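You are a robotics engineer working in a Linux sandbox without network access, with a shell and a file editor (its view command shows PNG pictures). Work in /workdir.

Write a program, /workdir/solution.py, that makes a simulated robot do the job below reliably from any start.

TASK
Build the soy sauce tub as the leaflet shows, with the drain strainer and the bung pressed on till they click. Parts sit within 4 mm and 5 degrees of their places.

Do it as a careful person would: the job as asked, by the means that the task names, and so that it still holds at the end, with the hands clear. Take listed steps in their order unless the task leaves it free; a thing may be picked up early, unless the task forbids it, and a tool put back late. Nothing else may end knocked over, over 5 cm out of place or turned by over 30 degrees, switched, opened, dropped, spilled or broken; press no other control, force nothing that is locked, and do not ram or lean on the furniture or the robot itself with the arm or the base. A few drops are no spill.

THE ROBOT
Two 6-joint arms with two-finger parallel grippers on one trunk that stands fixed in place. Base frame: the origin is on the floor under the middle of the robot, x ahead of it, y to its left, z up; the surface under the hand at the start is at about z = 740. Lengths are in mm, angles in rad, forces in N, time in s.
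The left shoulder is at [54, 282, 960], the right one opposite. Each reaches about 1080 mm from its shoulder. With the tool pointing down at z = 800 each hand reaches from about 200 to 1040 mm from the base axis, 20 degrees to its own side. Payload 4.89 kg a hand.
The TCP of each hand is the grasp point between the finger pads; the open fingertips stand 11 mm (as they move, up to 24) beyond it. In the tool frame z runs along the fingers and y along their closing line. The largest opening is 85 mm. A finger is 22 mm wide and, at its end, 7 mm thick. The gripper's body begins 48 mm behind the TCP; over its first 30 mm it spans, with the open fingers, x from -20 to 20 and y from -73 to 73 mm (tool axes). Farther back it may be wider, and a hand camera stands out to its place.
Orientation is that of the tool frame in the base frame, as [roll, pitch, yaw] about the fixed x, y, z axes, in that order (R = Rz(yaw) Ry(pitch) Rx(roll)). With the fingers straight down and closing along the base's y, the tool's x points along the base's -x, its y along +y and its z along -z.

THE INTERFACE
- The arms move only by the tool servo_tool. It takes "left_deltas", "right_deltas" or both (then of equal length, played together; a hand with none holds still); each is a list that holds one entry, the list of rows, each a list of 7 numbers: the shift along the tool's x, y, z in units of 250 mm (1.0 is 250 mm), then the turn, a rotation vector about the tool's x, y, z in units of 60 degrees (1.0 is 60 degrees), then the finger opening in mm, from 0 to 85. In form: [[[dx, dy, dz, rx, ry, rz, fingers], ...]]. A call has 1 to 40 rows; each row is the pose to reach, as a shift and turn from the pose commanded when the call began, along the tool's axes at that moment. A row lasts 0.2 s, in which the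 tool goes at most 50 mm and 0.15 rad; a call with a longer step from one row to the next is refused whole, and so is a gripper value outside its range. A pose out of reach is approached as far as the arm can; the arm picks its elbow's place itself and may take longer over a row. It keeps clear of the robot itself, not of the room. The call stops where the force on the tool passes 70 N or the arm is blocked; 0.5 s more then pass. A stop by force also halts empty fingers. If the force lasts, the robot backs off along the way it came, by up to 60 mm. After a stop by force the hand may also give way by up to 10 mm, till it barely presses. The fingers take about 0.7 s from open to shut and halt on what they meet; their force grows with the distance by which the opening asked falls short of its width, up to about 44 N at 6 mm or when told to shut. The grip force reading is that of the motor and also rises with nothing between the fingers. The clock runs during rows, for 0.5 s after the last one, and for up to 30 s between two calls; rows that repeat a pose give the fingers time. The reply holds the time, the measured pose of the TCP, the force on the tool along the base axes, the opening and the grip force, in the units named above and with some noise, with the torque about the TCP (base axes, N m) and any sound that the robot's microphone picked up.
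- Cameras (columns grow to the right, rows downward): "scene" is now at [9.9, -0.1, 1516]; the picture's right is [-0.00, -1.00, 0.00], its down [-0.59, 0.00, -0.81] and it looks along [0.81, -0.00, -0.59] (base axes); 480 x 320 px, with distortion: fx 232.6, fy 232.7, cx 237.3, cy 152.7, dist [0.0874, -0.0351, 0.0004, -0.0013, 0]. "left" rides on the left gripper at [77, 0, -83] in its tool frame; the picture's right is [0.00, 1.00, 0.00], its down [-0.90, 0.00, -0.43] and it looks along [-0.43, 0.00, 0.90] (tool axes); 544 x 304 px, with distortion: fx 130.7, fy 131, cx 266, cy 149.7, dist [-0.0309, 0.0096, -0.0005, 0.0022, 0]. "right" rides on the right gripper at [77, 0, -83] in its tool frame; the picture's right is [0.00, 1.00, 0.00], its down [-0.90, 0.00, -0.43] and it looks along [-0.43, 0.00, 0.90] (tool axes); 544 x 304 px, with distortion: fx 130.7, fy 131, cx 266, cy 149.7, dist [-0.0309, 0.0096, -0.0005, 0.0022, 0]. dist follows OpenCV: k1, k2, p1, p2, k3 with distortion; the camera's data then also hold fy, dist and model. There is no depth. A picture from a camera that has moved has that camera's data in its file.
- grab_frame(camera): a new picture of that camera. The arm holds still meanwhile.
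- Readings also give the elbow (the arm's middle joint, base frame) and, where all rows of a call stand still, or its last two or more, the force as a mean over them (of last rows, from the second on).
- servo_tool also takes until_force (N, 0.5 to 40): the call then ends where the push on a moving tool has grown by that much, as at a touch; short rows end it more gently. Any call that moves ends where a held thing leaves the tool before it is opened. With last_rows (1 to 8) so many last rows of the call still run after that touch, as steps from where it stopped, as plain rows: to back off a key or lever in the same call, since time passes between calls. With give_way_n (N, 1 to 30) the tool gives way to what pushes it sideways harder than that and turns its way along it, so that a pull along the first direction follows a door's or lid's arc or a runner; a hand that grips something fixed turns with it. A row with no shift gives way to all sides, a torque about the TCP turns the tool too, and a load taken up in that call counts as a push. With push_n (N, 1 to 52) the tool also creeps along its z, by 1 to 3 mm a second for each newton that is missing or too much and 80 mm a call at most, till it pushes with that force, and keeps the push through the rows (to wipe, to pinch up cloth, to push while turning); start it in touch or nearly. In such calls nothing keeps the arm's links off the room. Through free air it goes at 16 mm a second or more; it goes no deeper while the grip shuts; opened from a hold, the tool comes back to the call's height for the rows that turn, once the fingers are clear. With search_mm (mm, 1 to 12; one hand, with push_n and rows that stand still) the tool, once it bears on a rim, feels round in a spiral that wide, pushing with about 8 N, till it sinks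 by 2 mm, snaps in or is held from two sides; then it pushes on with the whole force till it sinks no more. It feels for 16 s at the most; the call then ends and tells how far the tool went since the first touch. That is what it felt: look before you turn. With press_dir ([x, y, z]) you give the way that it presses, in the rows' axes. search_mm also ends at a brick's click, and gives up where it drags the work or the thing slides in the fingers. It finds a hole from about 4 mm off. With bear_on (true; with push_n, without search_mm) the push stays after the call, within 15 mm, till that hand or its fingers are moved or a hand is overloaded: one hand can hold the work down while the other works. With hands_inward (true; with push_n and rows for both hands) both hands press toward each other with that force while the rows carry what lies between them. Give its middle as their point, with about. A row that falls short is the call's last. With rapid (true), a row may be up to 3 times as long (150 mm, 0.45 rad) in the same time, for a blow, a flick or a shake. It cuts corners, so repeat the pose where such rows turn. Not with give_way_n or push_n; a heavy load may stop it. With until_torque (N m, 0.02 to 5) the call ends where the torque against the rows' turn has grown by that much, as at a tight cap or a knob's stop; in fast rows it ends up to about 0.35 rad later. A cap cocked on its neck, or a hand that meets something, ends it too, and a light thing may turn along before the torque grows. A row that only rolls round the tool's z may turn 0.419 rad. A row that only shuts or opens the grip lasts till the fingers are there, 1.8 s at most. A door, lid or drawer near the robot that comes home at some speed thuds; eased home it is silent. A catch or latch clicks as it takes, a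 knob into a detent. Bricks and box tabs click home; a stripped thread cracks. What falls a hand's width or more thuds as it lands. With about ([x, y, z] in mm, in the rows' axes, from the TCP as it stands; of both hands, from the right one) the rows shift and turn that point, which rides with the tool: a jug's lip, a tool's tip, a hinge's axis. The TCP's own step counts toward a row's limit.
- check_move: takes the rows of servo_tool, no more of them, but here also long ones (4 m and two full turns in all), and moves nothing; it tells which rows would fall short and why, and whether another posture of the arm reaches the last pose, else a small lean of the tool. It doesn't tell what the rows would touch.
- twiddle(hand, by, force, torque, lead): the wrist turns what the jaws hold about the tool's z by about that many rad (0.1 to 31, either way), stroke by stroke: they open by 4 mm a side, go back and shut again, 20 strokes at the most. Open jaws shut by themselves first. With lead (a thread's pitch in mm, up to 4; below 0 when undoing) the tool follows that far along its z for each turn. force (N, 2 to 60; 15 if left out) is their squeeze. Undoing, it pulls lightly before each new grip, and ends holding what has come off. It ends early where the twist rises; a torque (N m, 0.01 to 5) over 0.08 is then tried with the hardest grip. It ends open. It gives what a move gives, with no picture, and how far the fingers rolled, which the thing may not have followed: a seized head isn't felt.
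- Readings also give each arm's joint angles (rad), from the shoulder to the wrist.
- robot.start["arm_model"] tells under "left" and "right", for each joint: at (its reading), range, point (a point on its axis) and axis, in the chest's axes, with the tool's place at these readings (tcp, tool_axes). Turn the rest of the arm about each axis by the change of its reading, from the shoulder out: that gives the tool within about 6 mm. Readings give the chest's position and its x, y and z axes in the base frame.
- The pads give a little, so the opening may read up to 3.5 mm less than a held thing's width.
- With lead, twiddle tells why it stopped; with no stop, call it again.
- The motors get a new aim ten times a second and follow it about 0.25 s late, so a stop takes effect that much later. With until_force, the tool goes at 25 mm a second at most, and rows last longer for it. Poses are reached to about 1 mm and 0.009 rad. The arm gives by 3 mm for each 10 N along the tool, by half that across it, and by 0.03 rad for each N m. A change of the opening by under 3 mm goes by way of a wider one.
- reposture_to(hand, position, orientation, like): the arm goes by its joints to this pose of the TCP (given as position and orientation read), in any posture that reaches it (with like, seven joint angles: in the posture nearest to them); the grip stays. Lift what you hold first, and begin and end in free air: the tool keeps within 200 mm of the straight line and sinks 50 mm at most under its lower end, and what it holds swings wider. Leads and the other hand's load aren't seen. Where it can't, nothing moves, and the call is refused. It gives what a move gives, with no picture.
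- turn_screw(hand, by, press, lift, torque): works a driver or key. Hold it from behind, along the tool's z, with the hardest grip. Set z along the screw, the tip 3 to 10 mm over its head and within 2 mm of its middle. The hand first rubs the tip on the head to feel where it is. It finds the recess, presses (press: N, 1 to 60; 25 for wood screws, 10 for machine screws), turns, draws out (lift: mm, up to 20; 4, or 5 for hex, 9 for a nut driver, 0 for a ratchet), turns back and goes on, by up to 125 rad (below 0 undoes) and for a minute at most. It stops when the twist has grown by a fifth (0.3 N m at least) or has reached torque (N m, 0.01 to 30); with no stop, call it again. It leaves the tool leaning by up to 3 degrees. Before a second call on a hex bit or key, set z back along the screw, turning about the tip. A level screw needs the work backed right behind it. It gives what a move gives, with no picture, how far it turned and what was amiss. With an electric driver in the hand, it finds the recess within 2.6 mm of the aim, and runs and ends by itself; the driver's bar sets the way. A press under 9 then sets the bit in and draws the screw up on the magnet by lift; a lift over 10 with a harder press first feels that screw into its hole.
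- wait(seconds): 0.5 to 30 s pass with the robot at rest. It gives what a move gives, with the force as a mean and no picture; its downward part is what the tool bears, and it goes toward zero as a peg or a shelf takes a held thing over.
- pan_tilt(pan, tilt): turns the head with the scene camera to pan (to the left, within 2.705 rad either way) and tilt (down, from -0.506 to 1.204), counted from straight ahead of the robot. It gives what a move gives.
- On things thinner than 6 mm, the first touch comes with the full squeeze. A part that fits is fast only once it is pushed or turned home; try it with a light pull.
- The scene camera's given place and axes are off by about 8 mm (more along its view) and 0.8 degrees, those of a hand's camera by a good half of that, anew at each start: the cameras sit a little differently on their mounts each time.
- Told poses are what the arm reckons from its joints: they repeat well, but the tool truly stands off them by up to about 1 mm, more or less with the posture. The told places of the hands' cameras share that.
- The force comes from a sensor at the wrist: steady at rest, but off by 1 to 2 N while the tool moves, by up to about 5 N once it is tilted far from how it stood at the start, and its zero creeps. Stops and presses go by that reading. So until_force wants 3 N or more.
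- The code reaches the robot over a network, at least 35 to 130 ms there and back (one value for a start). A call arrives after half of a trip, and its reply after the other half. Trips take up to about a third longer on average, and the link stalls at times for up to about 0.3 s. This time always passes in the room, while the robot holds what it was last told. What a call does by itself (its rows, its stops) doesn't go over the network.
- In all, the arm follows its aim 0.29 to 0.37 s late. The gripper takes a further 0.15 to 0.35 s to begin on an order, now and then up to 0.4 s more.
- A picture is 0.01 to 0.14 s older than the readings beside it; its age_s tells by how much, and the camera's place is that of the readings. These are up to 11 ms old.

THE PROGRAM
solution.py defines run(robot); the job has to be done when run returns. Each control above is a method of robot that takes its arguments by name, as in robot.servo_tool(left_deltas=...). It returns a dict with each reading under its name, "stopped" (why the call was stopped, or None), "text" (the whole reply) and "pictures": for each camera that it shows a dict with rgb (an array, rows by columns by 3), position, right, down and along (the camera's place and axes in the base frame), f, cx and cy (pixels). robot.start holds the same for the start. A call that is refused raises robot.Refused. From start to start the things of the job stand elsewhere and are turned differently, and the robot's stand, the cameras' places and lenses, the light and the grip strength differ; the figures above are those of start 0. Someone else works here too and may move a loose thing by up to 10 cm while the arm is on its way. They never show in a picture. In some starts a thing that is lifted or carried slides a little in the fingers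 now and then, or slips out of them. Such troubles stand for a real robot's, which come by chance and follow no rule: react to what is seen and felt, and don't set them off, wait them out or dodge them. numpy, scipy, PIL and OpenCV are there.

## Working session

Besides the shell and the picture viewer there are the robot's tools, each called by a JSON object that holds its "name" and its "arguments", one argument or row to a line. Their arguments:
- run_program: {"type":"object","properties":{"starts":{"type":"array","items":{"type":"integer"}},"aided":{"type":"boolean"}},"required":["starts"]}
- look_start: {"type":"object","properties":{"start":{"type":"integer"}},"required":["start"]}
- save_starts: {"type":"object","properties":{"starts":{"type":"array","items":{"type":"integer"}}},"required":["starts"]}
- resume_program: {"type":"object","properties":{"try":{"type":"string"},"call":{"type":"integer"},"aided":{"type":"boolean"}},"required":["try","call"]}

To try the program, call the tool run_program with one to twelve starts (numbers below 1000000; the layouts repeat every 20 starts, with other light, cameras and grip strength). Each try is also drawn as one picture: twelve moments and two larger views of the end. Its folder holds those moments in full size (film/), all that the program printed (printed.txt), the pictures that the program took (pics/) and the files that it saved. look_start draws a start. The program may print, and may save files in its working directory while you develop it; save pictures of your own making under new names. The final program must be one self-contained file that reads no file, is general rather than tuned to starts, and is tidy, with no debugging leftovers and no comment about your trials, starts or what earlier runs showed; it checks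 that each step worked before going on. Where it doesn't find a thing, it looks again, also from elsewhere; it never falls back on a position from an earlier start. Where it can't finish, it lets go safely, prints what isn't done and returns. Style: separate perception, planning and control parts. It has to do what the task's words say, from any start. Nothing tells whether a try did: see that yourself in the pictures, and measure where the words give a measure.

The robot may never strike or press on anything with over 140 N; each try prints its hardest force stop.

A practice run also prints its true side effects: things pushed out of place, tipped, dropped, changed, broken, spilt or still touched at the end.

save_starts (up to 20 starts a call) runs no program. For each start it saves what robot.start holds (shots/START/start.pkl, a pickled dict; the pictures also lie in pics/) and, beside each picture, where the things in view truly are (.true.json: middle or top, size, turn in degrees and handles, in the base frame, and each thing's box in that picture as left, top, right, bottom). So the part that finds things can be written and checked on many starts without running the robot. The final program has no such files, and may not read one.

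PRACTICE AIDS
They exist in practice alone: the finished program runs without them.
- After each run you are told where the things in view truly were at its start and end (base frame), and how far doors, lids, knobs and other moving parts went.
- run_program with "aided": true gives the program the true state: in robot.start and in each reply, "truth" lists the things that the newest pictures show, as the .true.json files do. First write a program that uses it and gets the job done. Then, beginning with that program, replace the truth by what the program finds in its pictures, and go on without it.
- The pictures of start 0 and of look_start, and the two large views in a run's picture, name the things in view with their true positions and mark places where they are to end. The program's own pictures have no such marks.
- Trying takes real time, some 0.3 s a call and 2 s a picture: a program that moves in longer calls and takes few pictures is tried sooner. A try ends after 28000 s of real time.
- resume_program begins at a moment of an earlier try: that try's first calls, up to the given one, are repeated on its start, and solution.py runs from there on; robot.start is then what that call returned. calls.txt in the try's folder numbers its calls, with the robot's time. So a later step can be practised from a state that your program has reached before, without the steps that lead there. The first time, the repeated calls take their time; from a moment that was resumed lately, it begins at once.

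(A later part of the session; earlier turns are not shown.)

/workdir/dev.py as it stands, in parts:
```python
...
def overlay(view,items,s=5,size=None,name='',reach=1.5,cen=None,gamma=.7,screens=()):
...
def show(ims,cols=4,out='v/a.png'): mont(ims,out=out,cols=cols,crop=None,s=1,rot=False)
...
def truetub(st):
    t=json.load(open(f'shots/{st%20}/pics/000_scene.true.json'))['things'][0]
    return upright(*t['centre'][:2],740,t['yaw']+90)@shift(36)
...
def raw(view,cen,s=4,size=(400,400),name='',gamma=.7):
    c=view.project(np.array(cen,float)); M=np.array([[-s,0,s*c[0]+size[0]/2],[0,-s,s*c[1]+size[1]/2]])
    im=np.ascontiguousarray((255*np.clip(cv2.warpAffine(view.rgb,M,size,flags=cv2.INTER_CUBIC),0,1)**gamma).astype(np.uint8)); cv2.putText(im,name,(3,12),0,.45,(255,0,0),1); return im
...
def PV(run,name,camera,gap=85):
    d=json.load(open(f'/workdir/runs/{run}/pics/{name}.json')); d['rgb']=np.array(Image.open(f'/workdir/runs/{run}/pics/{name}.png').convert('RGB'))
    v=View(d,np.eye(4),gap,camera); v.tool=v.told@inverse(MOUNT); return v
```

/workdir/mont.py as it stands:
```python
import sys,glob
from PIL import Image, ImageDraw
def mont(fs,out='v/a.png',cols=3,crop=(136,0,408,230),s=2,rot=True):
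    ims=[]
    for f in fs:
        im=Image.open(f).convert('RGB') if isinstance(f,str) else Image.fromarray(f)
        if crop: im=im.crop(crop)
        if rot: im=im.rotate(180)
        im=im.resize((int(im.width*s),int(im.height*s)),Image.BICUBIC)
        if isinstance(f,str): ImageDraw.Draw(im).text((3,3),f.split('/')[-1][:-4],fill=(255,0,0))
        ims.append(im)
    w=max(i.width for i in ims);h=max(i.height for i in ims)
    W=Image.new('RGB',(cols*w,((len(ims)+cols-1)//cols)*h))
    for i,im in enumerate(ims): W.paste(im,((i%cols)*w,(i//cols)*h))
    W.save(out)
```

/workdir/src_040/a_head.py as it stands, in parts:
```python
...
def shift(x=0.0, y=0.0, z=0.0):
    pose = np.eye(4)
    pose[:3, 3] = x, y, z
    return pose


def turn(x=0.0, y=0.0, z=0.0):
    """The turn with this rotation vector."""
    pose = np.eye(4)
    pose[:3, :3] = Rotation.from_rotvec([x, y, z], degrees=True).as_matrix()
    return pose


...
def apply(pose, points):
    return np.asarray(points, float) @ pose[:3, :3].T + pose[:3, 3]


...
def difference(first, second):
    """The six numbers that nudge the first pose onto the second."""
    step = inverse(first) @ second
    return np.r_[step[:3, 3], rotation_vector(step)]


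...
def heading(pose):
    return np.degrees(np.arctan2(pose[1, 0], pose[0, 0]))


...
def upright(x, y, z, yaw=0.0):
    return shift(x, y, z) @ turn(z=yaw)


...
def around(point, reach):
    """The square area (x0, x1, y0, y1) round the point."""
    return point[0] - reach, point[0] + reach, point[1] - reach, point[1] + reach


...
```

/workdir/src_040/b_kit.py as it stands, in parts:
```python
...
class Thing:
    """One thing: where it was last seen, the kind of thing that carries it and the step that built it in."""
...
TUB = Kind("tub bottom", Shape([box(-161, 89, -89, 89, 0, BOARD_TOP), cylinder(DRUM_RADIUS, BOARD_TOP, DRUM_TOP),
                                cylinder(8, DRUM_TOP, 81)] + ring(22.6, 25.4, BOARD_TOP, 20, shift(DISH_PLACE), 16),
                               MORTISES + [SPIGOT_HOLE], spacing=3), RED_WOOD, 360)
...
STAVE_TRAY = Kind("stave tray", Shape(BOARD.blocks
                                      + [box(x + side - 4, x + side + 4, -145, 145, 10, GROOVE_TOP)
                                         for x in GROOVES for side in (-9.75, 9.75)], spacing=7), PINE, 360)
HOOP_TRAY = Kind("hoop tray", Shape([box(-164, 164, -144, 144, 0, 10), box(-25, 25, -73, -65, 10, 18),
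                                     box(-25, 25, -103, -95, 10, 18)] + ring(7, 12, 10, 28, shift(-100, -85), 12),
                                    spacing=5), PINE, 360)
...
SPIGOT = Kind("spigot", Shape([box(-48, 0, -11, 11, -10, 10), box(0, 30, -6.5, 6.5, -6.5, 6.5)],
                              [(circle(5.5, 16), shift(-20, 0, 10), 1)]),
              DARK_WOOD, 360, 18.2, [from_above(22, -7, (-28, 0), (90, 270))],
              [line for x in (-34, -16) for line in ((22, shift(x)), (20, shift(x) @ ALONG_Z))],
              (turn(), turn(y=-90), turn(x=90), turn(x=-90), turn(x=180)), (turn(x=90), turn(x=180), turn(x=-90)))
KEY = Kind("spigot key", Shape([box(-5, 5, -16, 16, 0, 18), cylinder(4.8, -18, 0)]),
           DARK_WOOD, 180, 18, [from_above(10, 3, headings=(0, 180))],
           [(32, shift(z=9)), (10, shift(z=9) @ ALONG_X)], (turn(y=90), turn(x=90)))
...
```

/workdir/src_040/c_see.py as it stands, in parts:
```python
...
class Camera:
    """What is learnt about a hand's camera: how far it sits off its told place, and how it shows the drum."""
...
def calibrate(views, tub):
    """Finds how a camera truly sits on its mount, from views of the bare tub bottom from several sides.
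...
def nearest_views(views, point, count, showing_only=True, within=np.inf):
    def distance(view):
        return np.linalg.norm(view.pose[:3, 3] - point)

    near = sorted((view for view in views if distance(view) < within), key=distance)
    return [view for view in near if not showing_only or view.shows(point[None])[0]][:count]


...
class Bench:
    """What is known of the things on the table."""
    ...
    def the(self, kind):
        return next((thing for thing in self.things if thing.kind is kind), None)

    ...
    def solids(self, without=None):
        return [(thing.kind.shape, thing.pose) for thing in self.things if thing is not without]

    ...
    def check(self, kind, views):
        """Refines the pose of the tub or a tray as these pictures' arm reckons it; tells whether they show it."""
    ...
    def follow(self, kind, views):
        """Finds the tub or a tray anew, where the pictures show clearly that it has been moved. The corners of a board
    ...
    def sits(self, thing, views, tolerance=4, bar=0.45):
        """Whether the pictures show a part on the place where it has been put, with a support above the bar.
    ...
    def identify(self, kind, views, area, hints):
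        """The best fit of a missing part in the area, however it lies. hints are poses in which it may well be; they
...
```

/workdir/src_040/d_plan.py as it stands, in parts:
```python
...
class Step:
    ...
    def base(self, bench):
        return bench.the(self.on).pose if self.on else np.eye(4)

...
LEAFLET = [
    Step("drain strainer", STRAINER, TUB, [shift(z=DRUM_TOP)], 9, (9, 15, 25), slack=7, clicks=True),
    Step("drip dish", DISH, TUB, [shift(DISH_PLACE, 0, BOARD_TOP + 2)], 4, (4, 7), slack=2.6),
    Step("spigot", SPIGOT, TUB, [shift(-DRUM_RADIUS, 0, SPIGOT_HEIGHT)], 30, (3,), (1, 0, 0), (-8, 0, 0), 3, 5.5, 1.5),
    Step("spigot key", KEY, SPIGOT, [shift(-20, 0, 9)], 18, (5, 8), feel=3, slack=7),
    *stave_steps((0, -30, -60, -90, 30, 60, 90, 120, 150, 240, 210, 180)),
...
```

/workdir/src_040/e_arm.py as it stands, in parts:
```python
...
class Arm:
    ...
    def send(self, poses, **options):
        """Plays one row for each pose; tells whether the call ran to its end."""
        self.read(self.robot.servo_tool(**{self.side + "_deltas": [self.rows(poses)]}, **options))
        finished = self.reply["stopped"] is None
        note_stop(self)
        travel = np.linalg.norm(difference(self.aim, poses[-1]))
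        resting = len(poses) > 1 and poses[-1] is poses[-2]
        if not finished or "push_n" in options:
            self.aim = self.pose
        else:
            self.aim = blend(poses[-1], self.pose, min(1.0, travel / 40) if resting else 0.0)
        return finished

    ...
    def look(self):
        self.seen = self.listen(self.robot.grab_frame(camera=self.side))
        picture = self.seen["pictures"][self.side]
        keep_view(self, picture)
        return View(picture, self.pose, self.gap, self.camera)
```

View /workdir/v/a.png

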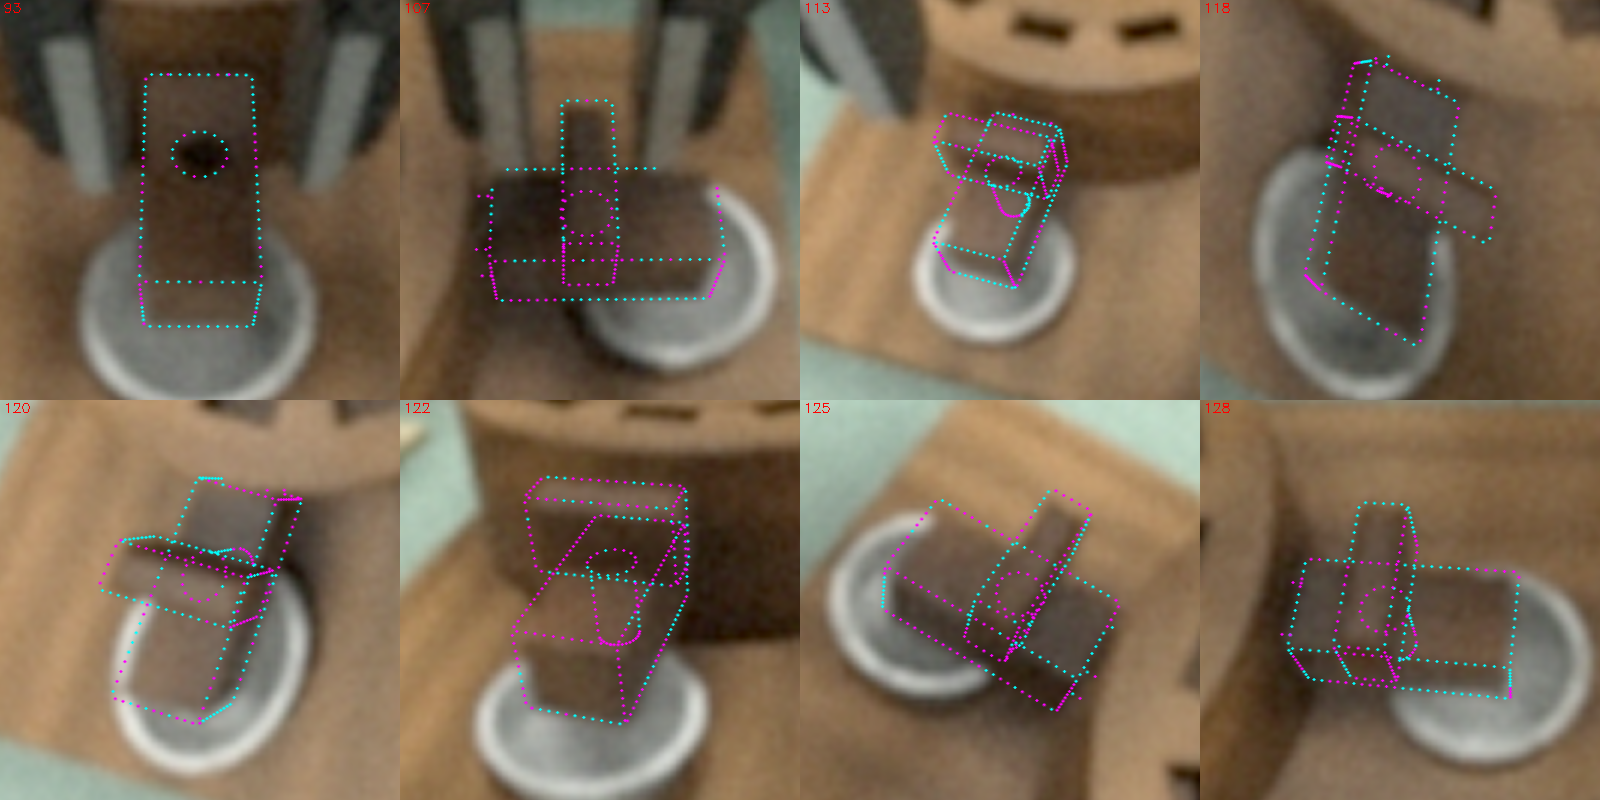

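```bash
cd /workdir; ls runs | sed 's/_start.*//' | uniq -c | tail -16 | tr '\n' ' '; ls runs/033_start58; for f in runs/033_start*/log.txt runs/026_start*/log.txt; do echo "# $f"; awk '/== spigot key/{p=2} /== spigot (right|left)/{p=1} p==1&&/push|SEARCH|after spigot/{print "  ",$0} p==2&&/after spigot key/{print "  ",$0; p=0}' $f | cut -c1-110; done | head -150
```

```text
     10 025      10 026      10 027       2 028       1 029       1 030       1 031       4 032      10 033      10 034       1 035       1 036       8 037       1 038      10 039      10 040 calls.txt
cp0.pkl
cp1.pkl
cp10.pkl
cp11.pkl
cp12.pkl
cp13.pkl
cp14.pkl
cp15.pkl
cp16.pkl
cp17.pkl
cp18.pkl
cp19.pkl
cp2.pkl
cp20.pkl
cp3.pkl
cp4.pkl
cp5.pkl
cp6.pkl
cp7.pkl
cp8.pkl
cp9.pkl
film
film.png
log.txt
pics
printed.txt
solution.py
v0.pkl
v1.pkl
v10.pkl
v11.pkl
v12.pkl
v13.pkl
v14.pkl
v15.pkl
v16.pkl
v17.pkl
v18.pkl
v19.pkl
v2.pkl
v20.pkl
v21.pkl
v22.pkl
v23.pkl
v24.pkl
v25.pkl
v26.pkl
v27.pkl
v28.pkl
v29.pkl
v3.pkl
v30.pkl
v31.pkl
v32.pkl
v33.pkl
v34.pkl
v35.pkl
v36.pkl
v37.pkl
v38.pkl
v39.pkl
v4.pkl
v40.pkl
v41.pkl
v42.pkl
v43.pkl
v44.pkl
v45.pkl
v46.pkl
v47.pkl
v48.pkl
v49.pkl
v5.pkl
v50.pkl
v51.pkl
v52.pkl
v53.pkl
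v54.pkl
v55.pkl
v56.pkl
v57.pkl
v58.pkl
v59.pkl
v6.pkl
v60.pkl
v61.pkl
v62.pkl
v63.pkl
v64.pkl
v65.pkl
v66.pkl
v67.pkl
v68.pkl
v69.pkl
v7.pkl
v70.pkl
v71.pkl
v72.pkl
v73.pkl
v74.pkl
v75.pkl
v76.pkl
v8.pkl
v9.pkl
# runs/033_start58/log.txt
   push 3 -1.92 [ 2.   0.2 -0.1] [-1.1 -0.1  0.3]
   after spigot 0.86 117 [-0.8  0.3 -0.   0.1 -0.8 -0.5]
   after spigot key 0.60 65 [-1.1  0.8 -0.5 -0.  -0.4 -1. ]
# runs/033_start59/log.txt
   push 3 2.49 [-2.5  0.  -0.1] [-0.5  0.5 -0.4]
   push 3 2.39 [-2.4  0.1 -0.1] [-1.3  0.3 -0.3]
   after spigot 0.93 117 [-2.1  0.1 -0.1 -0.  -1.1 -0.2]
   after spigot key 0.65 65 [-0.3  0.5 -0.4  0.5 -0.1  0.5]
# runs/033_start60/log.txt
   push 3 -1.70 [ 1.7  0.  -0.6] [0.1 0.2 0. ]
   after spigot 0.98 117 [-1.3 -0.1 -0.4  0.2 -0.5  0.1]
   after spigot key 0.71 65 [-0.9  1.3 -0.9  0.3 -0.3  1.3]
# runs/033_start61/log.txt
   push 3 1.40 [-1.4  0.4 -0.7] [-1.1 -0.2 -1.1]
   push 3 1.40 [-1.4  0.4 -0.7] [-0.8  0.1 -1.3]
   after spigot 0.93 117 [-2.1 -0.1 -0.3 -0.  -0.8 -0.3]
   after spigot key 0.65 65 [-0.4  0.6 -0.5  0.2 -0.1  0.6]
# runs/033_start62/log.txt
   push 3 1.89 [-1.9  0.1 -0.2] [-0.7  0.   0.1]
   push 3 1.89 [-1.9  0.1 -0.1] [-0.9 -0.4 -0.2]
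   after spigot 0.95 117 [-1.9  0.  -0.2  0.1 -1.1  0.1]
   after spigot key 0.68 65 [-0.6  0.5 -0.6  0.6 -0.2 -0.6]
# runs/033_start63/log.txt
   push 3 28.85 [-28.4   5.    0.3] [-0.2 -0.2 -0.2]
   push 3 14.31 [-14.1   2.4   0.3] [ 0.9  1.1 -1. ]
   SEARCH [-1.  -1.9  0.7] [ 0.1 -0.2 -0.4] the right tool went since the first touch: [-0.6, -2.3, 0.3]
   push 3 -0.44 [ 0.2 -1.6  0.4] [-2.7 -0.4 -0.4]
   after spigot 0.92 117 [-2.1  0.2 -0.3  0.2 -0.9 -0.8]
   after spigot key 0.69 65 [-0.1  1.2 -1.1  0.2 -0.   0.4]
# runs/033_start64/log.txt
   push 3 1.90 [-1.9 -0.  -0.5] [ 0.3 -0.2 -0.1]
   push 3 1.90 [-1.9  0.1 -0.5] [-0.4 -0.6 -0.1]
   after spigot 0.90 118 [-2.3 -0.2 -0.3 -0.  -1.1 -0.2]
   after spigot key 0.74 65 [ 0.1  0.5 -0.2  0.3 -0.2 -0.3]
# runs/033_start65/log.txt
   push 3 31.95 [-31.9  -0.4  -0.3] [0.6 0.2 0.1]
   push 3 31.55 [-31.5  -0.3   0. ] [0.6 0.5 0.1]
   SEARCH [-2.7 -0.2  1. ] [-0.5 -0.1  0.3] the right tool went since the first touch: [28.8, 0.2, 0.9] | stop
   push 3 2.75 [-2.7 -0.2  1. ] [-0.7 -0.1 -0.1]
   push 3 2.75 [-2.7 -0.2  1. ] [-0.7  0.4 -0.6]
   after spigot 0.94 119 [-2.7  0.   0.2  0.1 -0.5 -0.1]
   after spigot key 0.71 65 [-0.3  0.7 -0.4  0.1 -0.2  0. ]
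# runs/033_start66/log.txt
   push 3 2.84 [-2.8 -0.2  0.2] [-1.   0.3 -0.1]
   push 3 2.84 [-2.8 -0.2  0.2] [-0.5  0.6 -0.4]
   after spigot 0.90 117 [-2.2 -0.2 -0.1  0.1 -1.2  0.1]
   after spigot key 0.65 65 [-0.3  0.6 -0.3  0.3 -0.1 -0.2]
# runs/033_start67/log.txt
   push 3 18.31 [-18.1   2.5  -0.3] [-0.3 -0.2  0.8]
   push 3 2.29 [-2.2  0.5 -0.1] [-0.6  0.1  0.4]
   after spigot 0.83 118 [-2.4  0.  -0.3  0.1  0.1 -0.7]
   after spigot key 0.55 65 [ 0.4  1.1 -0.8 -0.1  0.2 -0.7]
# runs/026_start38/log.txt
   push 3 25.68 [-25.6   2.4  -0. ] [0.1 0.1 0. ]
   push 3 2.70 [-2.7  0.4 -0.2] [-0.2  0.3  0. ]
   after spigot 0.86 119 [-3.  -0.1 -0.2 -0.3 -0.7  0.2]
   after spigot key 0.65 65 [-0.1 -0.4 -0.7 -0.4 -0.1  0.4]
# runs/026_start39/log.txt
   push 3 30.83 [-30.8   0.4  -0.5] [-0.5  0.3  0.3]
   push 3 30.43 [-30.4   0.8  -0.5] [ 0.   0.3 -0.2]
   SEARCH [-3.6 -2.  -0.1] [-2.1 -2.4  2.3] the right tool went since the first touch: [-1.3, -2.3, -0.3]
   push 3 1.89 [-1.9 -1.7 -0.2] [-0.2 -0.6 -0.1]
   push 3 1.89 [-1.9 -1.6 -0.4] [-0.4 -1.2  0.7]
   after spigot 0.95 118 [-2.4  0.4 -0.3 -0.2 -0.  -1.1]
   after spigot key 0.74 65 [-0.2  0.2 -0.6  0.1  0.  -0.2]
# runs/026_start40/log.txt
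   push 3 1.97 [-1.8 -1.  -0.4] [ 0.5  0.6 -0.5]
   push 3 1.99 [-1.8 -1.1 -0.3] [-0.3  0.3 -0.7]
   after spigot 0.91 117 [-2.1 -0.3 -0.2  0.3 -1.1  0.1]
   after spigot key 0.56 73 [ 0.1  0.5  0.7  0.3  0.8 -0.1]
# runs/026_start41/log.txt
   push 3 13.85 [-13.9   0.    0.4] [ 1.1  1.2 -1. ]
   push 3 9.14 [-9.2 -0.3 -0. ] [ 0.2  0.2 -0.4]
   SEARCH [-2.3 -3.4 -0.3] [-4.6 -0.4  0.7] the right tool went since the first touch: [0.7, -2.9, 0.0]
   push 3 2.04 [-2.2 -3.4 -0.2] [-0.8  0.3  0. ]
   push 3 2.04 [-2.2 -3.4 -0.2] [-0.7  0.5  0.1]
   after spigot 0.92 118 [-2.3 -0.2  0.  -0.  -1.  -0.4]
   after spigot key 0.71 65 [-0.2  0.9 -0.3 -0.3 -0.6 -0. ]
# runs/026_start42/log.txt
   push 3 -1.73 [ 1.7 -0.1 -0.1] [-0.8  0.5 -0.5]
   after spigot 0.93 117 [-0.8 -0.1 -0.1  0.1 -0.9 -0.2]
   after spigot key 0.53 74 [-0.4  0.3  0.6  0.4  0.5 -0.3]
# runs/026_start43/log.txt
   push 3 28.41 [-28.    4.6  -0.5] [ 0.4 -0.7  0.7]
   push 3 7.55 [-7.4  1.3 -0.1] [0.7 0.6 0.3]
   SEARCH [ 0.9 -2.6  0.7] [-1.5 -0.2 -0.3] the right tool went since the first touch: [1.1, -2.7, 0.9] | stop
   push 3 -1.20 [ 0.8 -2.6  0.7] [-0.5  0.2  0.5]
   after spigot 0.91 117 [-2.1 -0.4  0.   0.  -0.2  0.5]
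   after spigot key 0.77 65 [-0.3 -0.3 -0.2  0.5 -0.7  0.1]
# runs/026_start44/log.txt
   push 3 9.82 [-9.8  0.4 -0.5] [ 1.5  1.3 -0.4]
   push 3 -0.88 [ 0.9 -0.  -0.4] [ 0.1  2.  -0.4]
   after spigot 0.88 117 [-0.8 -0.3 -0.2 -0.2 -0.9  0.5]
   after spigot key 0.62 65 [-1.1 -0.5 -0.9 -0.3 -0.5 -0. ]
# runs/026_start45/log.txt
   push 3 30.43 [-30.4   0.2  -0.2] [ 0.   0.5 -0.2]
   push 3 2.33 [-2.3  0.1 -0.6] [-0.7  0.7 -0.6]
   after spigot 0.97 117 [-2.1 -0.1 -0.3  0.3  0.1 -0.2]
   after spigot key 0.72 65 [-0.3  0.7 -0.7 -0.4 -0.   0.2]
# runs/026_start46/log.txt
   push 3 1.98 [-2.  -0.2 -0.3] [-1.   0.3  0.3]
   push 3 1.98 [-2.  -0.2 -0.3] [-0.7  0.1  0.6]
   after spigot 0.88 119 [-2.4  0.3 -0.2 -0.4 -0.7 -0.2]
   after spigot key 0.71 65 [-0.1  0.7 -0.6 -0.1 -0.5 -0.1]
# runs/026_start47/log.txt
   push 3 1.48 [-1.4  0.4 -0.2] [-0.7  0.5 -0.7]
   push 3 1.38 [-1.3  0.4 -0.2] [-0.6  0.8 -0.4]
   after spigot 0.79 119 [-2.3 -0.3 -0.2  0.1 -0.9 -0.3]
   after spigot key 0.72 65 [-0.4  0.5 -0.3  0.2 -0.5  0.2]
```

```bash
cd /workdir; cat src/e_arm.py; ls runs/040_start92/pics/*.png | sed 's/.*\///; s/.png//' | head -60 | tr '\n' ' '; sed -n 48,150p runs/040_start92/calls.txt | tr '\n' ';' | sed 's/servo_tool/sv/g; s/grab_frame/gf/g; s/ s / /g'
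```

```text
# ======================================================================================================
# Control
# ======================================================================================================

class Arm:
    """One arm: the pose it was last told to take (aim), and what it reads."""

    def __init__(self, robot, side, sounds):
        self.robot, self.side, self.sounds = robot, side, sounds
        self.camera, self.failed_picks = Camera(), []
        self.read(robot.start)
        self.aim, self.reach = self.pose, Reach(side)
        self.opening = float(np.clip(self.gap, 0, 85))

    def listen(self, reply):
        for heard in re.findall(r"heard: (.*)", reply["text"]):
            self.sounds += re.findall(r"\w+", heard)
            note("heard", heard)
        return reply

    def read(self, reply):
        self.reply = self.listen(reply)
        self.pose = shift(*reply[self.side + "_position"])
        self.pose[:3, :3] = Rotation.from_euler("xyz", reply[self.side + "_orientation"]).as_matrix()
        self.force = np.array(reply[self.side + "_force"])
        self.gap = reply[self.side + "_finger_gap"]

    def rows(self, poses):
        steps = [difference(self.aim, pose) for pose in poses]
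        return [[*(step[:3] / 250).tolist(), *(step[3:] / 60).tolist(), float(self.opening)] for step in steps]

    def send(self, poses, **options):
        """Plays one row for each pose; tells whether the call ran to its end."""
        self.read(self.robot.servo_tool(**{self.side + "_deltas": [self.rows(poses)]}, **options))
        finished = self.reply["stopped"] is None
        note_stop(self)
        travel = np.linalg.norm(difference(self.aim, poses[-1]))
        resting = len(poses) > 1 and poses[-1] is poses[-2]
        if not finished or "push_n" in options:
            self.aim = self.pose
        else:
            self.aim = blend(poses[-1], self.pose, min(1.0, travel / 40) if resting else 0.0)
        return finished

    def follow(self, poses, **options):
        """Plays any number of rows, in as few calls as the interface allows."""
        poses = list(poses)
        while poses:
            count = 1
            while count < min(len(poses), 40) and np.linalg.norm(difference(self.aim, poses[count])[3:]) < 160:
                count += 1
            if not self.send(poses[:count], **options):
                return False
            poses = poses[count:]
        return True

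    def move(self, *goals, step=48.0, rest=0, **options):
        """Goes straight from goal to goal, by at most `step` mm a row."""
        poses = [self.aim]
        for goal in goals:
            poses += list(self.reach.leg(poses[-1], goal, step))
        return self.follow(poses[1:] + poses[-1:] * rest, **options)

    def set_fingers(self, opening):
        self.opening = opening
        self.send([self.aim] * 2)

    def set_down(self):
        """Lowers what the hand holds till it touches something."""
        self.move(raised(self.aim, TABLE - self.aim[2, 3]), step=5, until_force=4)

    def wait(self, seconds):
        self.read(self.robot.wait(seconds=seconds))

    def look(self):
        self.seen = self.listen(self.robot.grab_frame(camera=self.side))
        picture = self.seen["pictures"][self.side]
        keep_view(self, picture)
        return View(picture, self.pose, self.gap, self.camera)
000_left 000_right 000_scene 003_right 006_right 008_right 011_right 013_right 016_right 018_right 022_left 024_left 027_left 029_left 032_left 034_left 037_left 039_left 043_right 050_right 056_right 060_left 067_left 076_left 086_left 095_left 104_left 106_left 116_left 126_right 128_right 130_right 133_right 135_right 138_left 144_left 153_left 156_right 162_right 168_right 171_right 176_right 185_right 188_left 194_left 199_left 206_right 211_right 217_right 222_right 228_right 233_right 239_left 245_left 250_left 256_left 261_left 267_left 273_left 278_left 48 103.1 gf;49 105.1 sv;50 107.5 sv;51 109.5 sv;52 112.7 sv;53 112.7 gf;54 114.8 sv;55 116.2 sv;56 117.5 sv;57 134.9 sv;58 136.1 sv;59 137.4 sv;60 139.0 sv;61 139.1 gf;62 140.5 sv;63 141.9 sv;64 143.2 sv;65 160.6 sv;66 161.7 sv;67 163.0 sv;68 164.6 sv;69 164.7 gf;70 166.1 sv;71 167.3 sv;72 168.6 sv;73 180.3 sv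;74 181.5 sv;75 182.8 sv;76 184.4 sv;77 184.5 gf;78 185.9 sv;79 187.2 sv;80 188.5 sv;81 197.7 sv;82 198.9 sv;83 200.2 sv;84 201.8 sv;85 201.9 gf;86 205.0 sv;87 205.1 gf;88 206.5 sv;89 208.4 sv;90 209.7 sv;91 227.1 sv;92 228.3 sv;93 229.5 sv;94 231.3 sv;95 231.3 gf;96 232.8 sv;97 234.7 sv;98 235.9 sv;99 237.4 sv;100 239.0 sv;101 241.6 wait;102 245.4 sv;103 248.8 sv;104 248.9 gf;105 251.0 sv;106 251.1 gf;107 253.1 sv;108 253.2 gf;109 255.4 sv;110 255.4 gf;111 257.9 sv;112 257.9 gf;113 264.1 sv;114 267.3 sv;115 267.4 gf;116 269.5 sv;117 271.9 sv;118 273.9 sv;119 276.9 sv;120 277.0 gf;121 278.6 sv;122 279.9 sv;123 281.3 sv;124 291.5 sv;125 292.7 sv;126 294.3 sv;127 295.8 sv;128 295.9 gf;129 299.8 sv;130 303.4 sv;131 303.5 gf;132 305.9 sv;133 307.5 sv;134 309.5 sv;135 313.9 sv;136 314.0 gf;137 315.6 sv;138 317.2 sv;139 319.6 sv;140 321.2 sv;141 322.7 sv;142 322.8 gf;143 326.7 sv;144 326.8 gf;145 329.2 sv;146 330.8 sv;147 332.7 sv;148 336.6 sv;149 336.6 gf;150 338.1 sv;
```

```bash
cd /workdir; cat > x/f92.py <<'E'
import sys; sys.path.insert(0,'/workdir')
import dev
from dev import *
np.set_printoptions(precision=1,suppress=True,linewidth=170)
run='040_start92'
cr=Camera(); tub=calibrate([PV(run,n+'_right',cr) for n in ('011','013','016','018')],truetub(92)).pose; print(tub[:3,3],heading(tub))
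cl=Camera(); tl=calibrate([PV(run,n+'_left',cl) for n in ('032','034','037','039')],truetub(92)).pose; print(tl[:3,3],heading(tl))
dev.note=print
b=Bench(); b.things=[Thing(TUB,tub),Thing(STAVE_TRAY,upright(788,235,740)),Thing(HOOP_TRAY,upright(788,-325,740))]
def add(k):
    step=LEAFLET[k]; t=Thing(step.kind,step.base(b)@step.places[0],TUB); t.step=step; b.things.append(t); return t
add(0); ims=[]
for n in ('060','067','076','086','095','138','144','153'):
    v=PV(run,n+'_left',cl,48)
    if n in('060','138'): ims.append(raw(v,apply(v.tool,(0,0,45)),s=3,name=n)); continue
    b.check(TUB,[v]); ims.append(overlay(v,[(TUB.shape,b.the(TUB).pose)],s=4,cen=apply(b.the(TUB).pose,(-124.7,0,25)),name=n))
add(1)
v=PV(run,'162_right',cr,22); b.check(TUB,[v]); ims.append(raw(v,apply(b.the(TUB).pose,(-110,0,44)),s=4,name='162'))
sp=add(2); v=PV(run,'168_right',cr,40); b.check(TUB,[v]); b.sits(sp,[v]); ims.append(overlay(v,[(SPIGOT.shape,sp.pose)],s=5,screens=b.solids(sp),name='168'))
v=PV(run,'185_right',cr,28); b.check(TUB,[v]); sp.pose=LEAFLET[2].base(b)@LEAFLET[2].places[0]; b.sits(sp,[v]); key=add(3); b.sits(key,[v]); ims.append(overlay(v,[(KEY.shape,key.pose),(SPIGOT.shape,sp.pose)],s=6,screens=b.solids(key)[:4],name='185'))
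show(ims,cols=4)
E
python x/f92.py; sed -n 150,170p runs/040_start92/calls.txt | tr '\n' ';'
```

```text
[825.5 -73.6 739.7] -0.18079884950378172
[826.1 -72.2 739.8] -0.26986267212150167
tub 0.6717791411042945 [-1.5  1.  -0.1 -0.2  0.  -0.2]
tub 0.6481481481481481 [-1.3 -0.1 -0.  -0.1  0.  -0.1]
tub 0.4890282131661442 [ 1.5  2.4 -0.6 -0.1 -0.  -0. ]
tub 0.6065573770491803 [ 0.7 -0.1  3.5 -0.1  0.2 -0.7]
tub 0.7483870967741936 [ 1.6  1.5  0.  -0.1 -0.1 -0.1]
tub 0.760797342192691 [-0.4  0.1  0.1  0.  -0.1  0.1]
tub 0.7580645161290323 [-0.  -0.   0.1 -0.  -0.   0.1]
tub 0.7445652173913043 [ 0.1 -0.5  0.2 -0.  -0.1  0.3]
tub 0.9077490774907749 [-0.8 -0.4 -0.1  0.   0.  -0.2]
after spigot 0.9159663865546218 119 [-2.4  0.3 -0.2 -0.2  0.1 -0.2]
tub 0.9001848428835489 [-1.  -0.2  0.1 -0.2  0.1 -0.2]
after spigot 0.4387755102040816 98 [ 2.5 -0.1  0.  -0.1  0.1  0.3]
after spigot key 0.4153846153846154 65 [ 1.9  0.3 -0.2 -0.   0.5 -6.2]
150 338.1 s servo_tool;151 339.5 s servo_tool;152 340.9 s servo_tool;153 353.6 s servo_tool;154 354.8 s servo_tool;155 356.2 s servo_tool;156 357.7 s servo_tool;157 357.8 s grab_frame;158 362.8 s servo_tool;159 366.8 s servo_tool;160 366.9 s grab_frame;161 370.0 s servo_tool;162 371.6 s servo_tool;163 373.5 s servo_tool;164 379.0 s servo_tool;165 379.1 s grab_frame;166 380.7 s servo_tool;167 383.1 s servo_tool;168 384.4 s servo_tool;169 386.4 s servo_tool;170 386.5 s grab_frame;
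```

View /workdir/v/a.png

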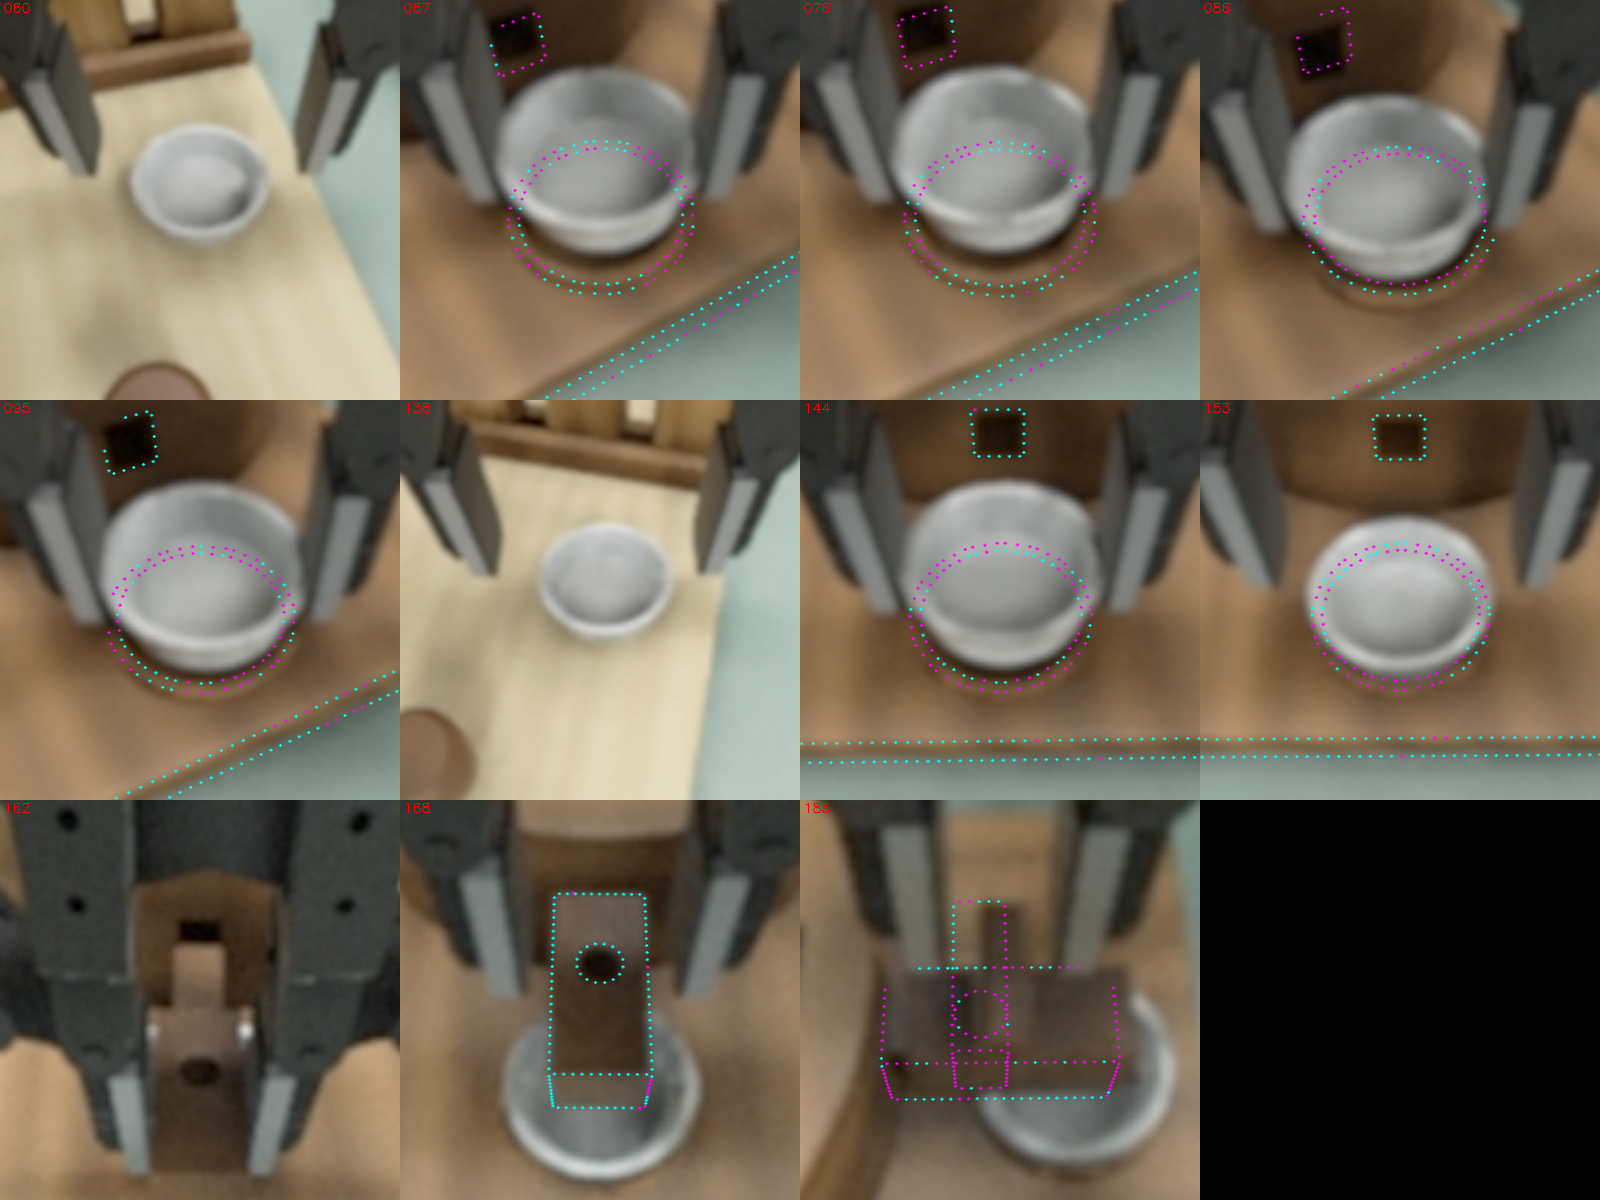

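```bash
cd /workdir; for f in runs/033_start*/log.txt runs/026_start*/log.txt runs/037_start*/log.txt runs/032_start*/log.txt; do awk -v f=$f '/== /{p=0} /== spigot key/{p=1} p==1&&/SEARCH|push/{s=s "\n   " substr($0,1,120); if(/SEARCH/)q=1} END{if(q)print f s}' $f; done | head -50
cat > x/f94b.py <<'E'
import sys; sys.path.insert(0,'/workdir')
import dev
from dev import *
np.set_printoptions(precision=1,suppress=True,linewidth=170)
run='040_start94'
cam_=Camera(); V=[PV(run,n+'_right',cam_) for n in ('011','013','016','018')]
tub=calibrate(V,truetub(94)).pose
b=Bench(); b.things=[Thing(TUB,tub),Thing(STAVE_TRAY,upright(788,235,740)),Thing(HOOP_TRAY,upright(788,-325,740))]
def add(k):
    step=LEAFLET[k]; t=Thing(step.kind,step.base(b)@step.places[0],TUB); t.step=step; b.things.append(t); return t
add(0); add(1); sp=add(2)
v93=PV(run,'093_right',cam_,40); v102=PV(run,'102_right',cam_,10); v107=PV(run,'107_right',cam_,28)
b.check(TUB,[v93]); b.sits(sp,[v93]); b.check(TUB,[v102]); b.check(TUB,[v107])
dev.note=print
P=lambda *ns:[PV(run,n+'_right',cam_) for n in ns]
key=add(3); seat=key.pose
print('absent:'); b.sits(key,[v93])
print('second looks:')
for ns in (('125','128'),('122','125','128'),('133','136'),('131','133','136')):
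    b.sits(key,[v107]+P(*ns)); b.sits(key,P(*ns))
print('wrong poses:')
for T in (turn(z=90),shift(z=18),shift(z=8),turn(z=15)):
    key.pose=seat@T; print(b.sits(key,[v107]+P('122','125','128'),bar=.38))
b.things.remove(key)
A=P('111','113','115','118','120'); b.follow(TUB,A)
seat=LEAFLET[3].base(b)@LEAFLET[3].places[0]
g=b.identify(KEY,A,around(seat[:2,3],250),[seat]); print(g.support,difference(seat,g.pose))
C=P('122','125','128'); f=b.identify(KEY,C+nearest_views(A,apply(g.pose,KEY.middle),2),around(apply(g.pose,KEY.middle),50),[seat,g.pose]); print(f.support,difference(seat,f.pose))
E
time python x/f94b.py
```

```text
runs/033_start58/log.txt
   push 5 16.72 [-0.  -0.  16.7] [0.1 0.1 1. ]
   push 8 16.72 [-0.  -0.  16.7] [ 0.6 -0.1  0.9]
   SEARCH [ 0.1  0.5 -1. ] [ 0.1 -0.1  0.8] the right tool went since the first touch: [0.0, 0.4, -17.8] | stopped in row 2
   push 5 -1.07 [-0.   0.6 -1.1] [0.1 0.  1.9]
runs/033_start62/log.txt
   push 5 17.47 [ 0.5  0.2 17.5] [-0.3 -0.3  1.4]
   push 8 17.37 [ 0.5  0.3 17.4] [-0.1 -0.3  1.9]
   SEARCH [-0.4  0.6 -0.3] [-0.3 -0.6  1.1] the right tool went since the first touch: [-0.7, 0.5, -17.7] | stopped in row 
   push 5 -0.53 [-0.4  0.7 -0.5] [ 0.1 -0.5  1.8]
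runs/033_start63/log.txt
   push 5 16.94 [-0.5 -0.1 16.9] [ 0.1 -0.1  0.5]
   push 8 16.84 [-0.5 -0.1 16.8] [ 0.1 -0.4  0.6]
   SEARCH [ 1.4  2.1 -1. ] [-0.1 -0.3  0.4] the right tool went since the first touch: [2.1, 2.1, -17.7] | stopped in row 2
   push 5 -1.06 [ 1.5  2.2 -1.1] [-0.4 -0.3  1.3]
runs/026_start40/log.txt
   push 5 13.22 [-0.4 -0.3 13.2] [1.2 0.4 1.3]
   push 8 13.12 [-0.4 -0.2 13.1] [0.9 0.4 1.5]
   SEARCH [ 2.5  0.9 -3.5] [ 1.2 -0.1  0.3] the right tool went since the first touch: [2.7, 0.9, -16.7] | stopped in row 2
   push 5 -3.98 [ 2.5  1.2 -4. ] [1.  0.5 1.6]
runs/026_start42/log.txt
   push 5 16.63 [ 0.2  0.2 16.6] [0.3 0.  1.2]
   push 8 16.63 [-0.1  0.3 16.6] [0.3 0.1 1.6]
   SEARCH [-2.1  1.  -1.3] [ 0.1 -0.3  0.9] the right tool went since the first touch: [-1.9, 1.1, -17.8] | stopped in row 
   push 5 -1.37 [-2.   1.2 -1.4] [-0.2  0.3  1.7]
runs/026_start44/log.txt
   push 5 16.68 [ 0.2  0.6 16.7] [ 0.8 -0.6  1.6]
   push 8 16.68 [ 0.1  0.7 16.7] [ 1.  -0.7  1.6]
   SEARCH [-0.6 -0.9 -0.9] [ 0.8 -0.8  1.3] the right tool went since the first touch: [-0.6, -1.4, -17.8] | stopped in row
   push 5 -0.92 [-0.6 -0.8 -0.9] [-0.1 -1.   1.5]
runs/026_start47/log.txt
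   push 5 17.90 [ 0.1  0.1 17.9] [0.4 0.1 1.4]
   push 8 17.80 [ 0.2  0.2 17.8] [0.8 0.  1.7]
   SEARCH [-0.7  0.6  0.1] [0.5 0.5 2.1] the right tool went since the first touch: [-0.7, 0.4, -17.8] | stopped in row 2 (
   push 5 0.00 [-0.7  0.6  0. ] [1.1 0.  2.4]
runs/037_start43/log.txt
   push 5 20.65 [-1.1 -0.1 20.6] [ 0.1 -0.5  2.2]
   push 8 20.65 [-1.1 -0.  20.6] [ 0.2 -0.4  2.3]
   SEARCH [-1.2 -0.3  2.8] [-0.1 -0.2  2. ] the right tool went since the first touch: [-0.2, -0.2, -17.6] | stopped in row
   push 5 2.85 [-1.3 -0.3  2.8] [-0.5 -0.5  1.9]
   push 8 2.75 [-1.3 -0.3  2.7] [-0.1 -0.4  2.1]
runs/037_start44/log.txt
   push 5 16.33 [-0.6 -0.2 16.3] [ 0.3 -0.5  2.1]
   push 8 16.23 [-0.6 -0.1 16.2] [ 0.9 -0.5  2.8]
   SEARCH [-1.8  0.1 -1.5] [ 0.7 -0.5  1.4] the right tool went since the first touch: [-1.3, 0.3, -17.9] | stopped in row 
   push 5 -1.57 [-1.8  0.1 -1.6] [-0.1 -0.8  2.4]
runs/032_start36/log.txt
   push 5 19.37 [-0.2 -0.8 19.4] [ 0.  -1.1  2.2]
   push 8 18.87 [-0.1 -0.7 18.9] [1.  0.1 1.8]
   SEARCH [ 0.  -0.8  1.6] [-0.3 -1.1  2.4] the right tool went since the first touch: [0.0, -0.1, -16.9] | stopped in row 
absent:
after spigot key 0.49230769230769234 65 [-0.1  1.9  0.4 -0.3 -0.1  1.1]
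second looks:
after spigot key 0.5294117647058824 221 [ 0.6 -0.7 -1.3  0.6  0.1 -1. ]
after spigot key 0.5961538461538461 156 [ 0.6 -1.  -1.1  0.2  0.2 -1.3]
after spigot key 0.5852842809364549 299 [ 0.7 -0.8 -1.6  0.1 -0.5 -0.9]
after spigot key 0.6452991452991453 234 [ 0.7 -0.9 -1.6 -0.  -0.4 -1.1]
after spigot key 0.5113122171945701 221 [ 0.9 -0.5 -1.7  0.2 -0.9 -0.6]
after spigot key 0.5576923076923077 156 [ 0.9 -0.5 -1.7  0.2 -0.8 -0.6]
after spigot key 0.5484949832775919 299 [ 0.9 -0.6 -1.9 -0.4 -1.3 -0.4]
after spigot key 0.594017094017094 234 [ 1.  -0.5 -2.  -0.3 -1.2 -0.4]
wrong poses:
after spigot key 0.24926686217008798 341 [ 0.8  0.3  2.2 -1.3  0.  -9. ]
False
after spigot key 0.4861878453038674 362 [-1.6 -1.5 -0.7 -1.6  1.3  1.9]
True
after spigot key 0.39420289855072466 345 [ 0.1  1.7  0.6  0.1  1.2 -2.7]
True
after spigot key 0.4280936454849498 299 [ 1.2 -0.6 -1.9  0.7 -0.4 -3.5]
True
follow tub bottom [91.9 87.9 83.8 28.1 31.  32.9] [-0.1  0.  -1.   0.  -0.   0. ]
identify spigot key free 0.47489539748953974 [663.1 163.2 766.7] 47.873276120462755 hints [50.9]
0.5089605734767025 [-0.4 -0.6  0.2  0.  -0.  -2.4]
identify spigot key free 0.41225626740947074 [768.9 -84.4 776.2] 34.988739544201415 hints [54.5 53.2]
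0.5451077231400304 [ 0.8 -0.7 -0.6  0.  -0.  -1.1]
real	0m6.859s
user	0m8.024s
sys	0m0.279s
```

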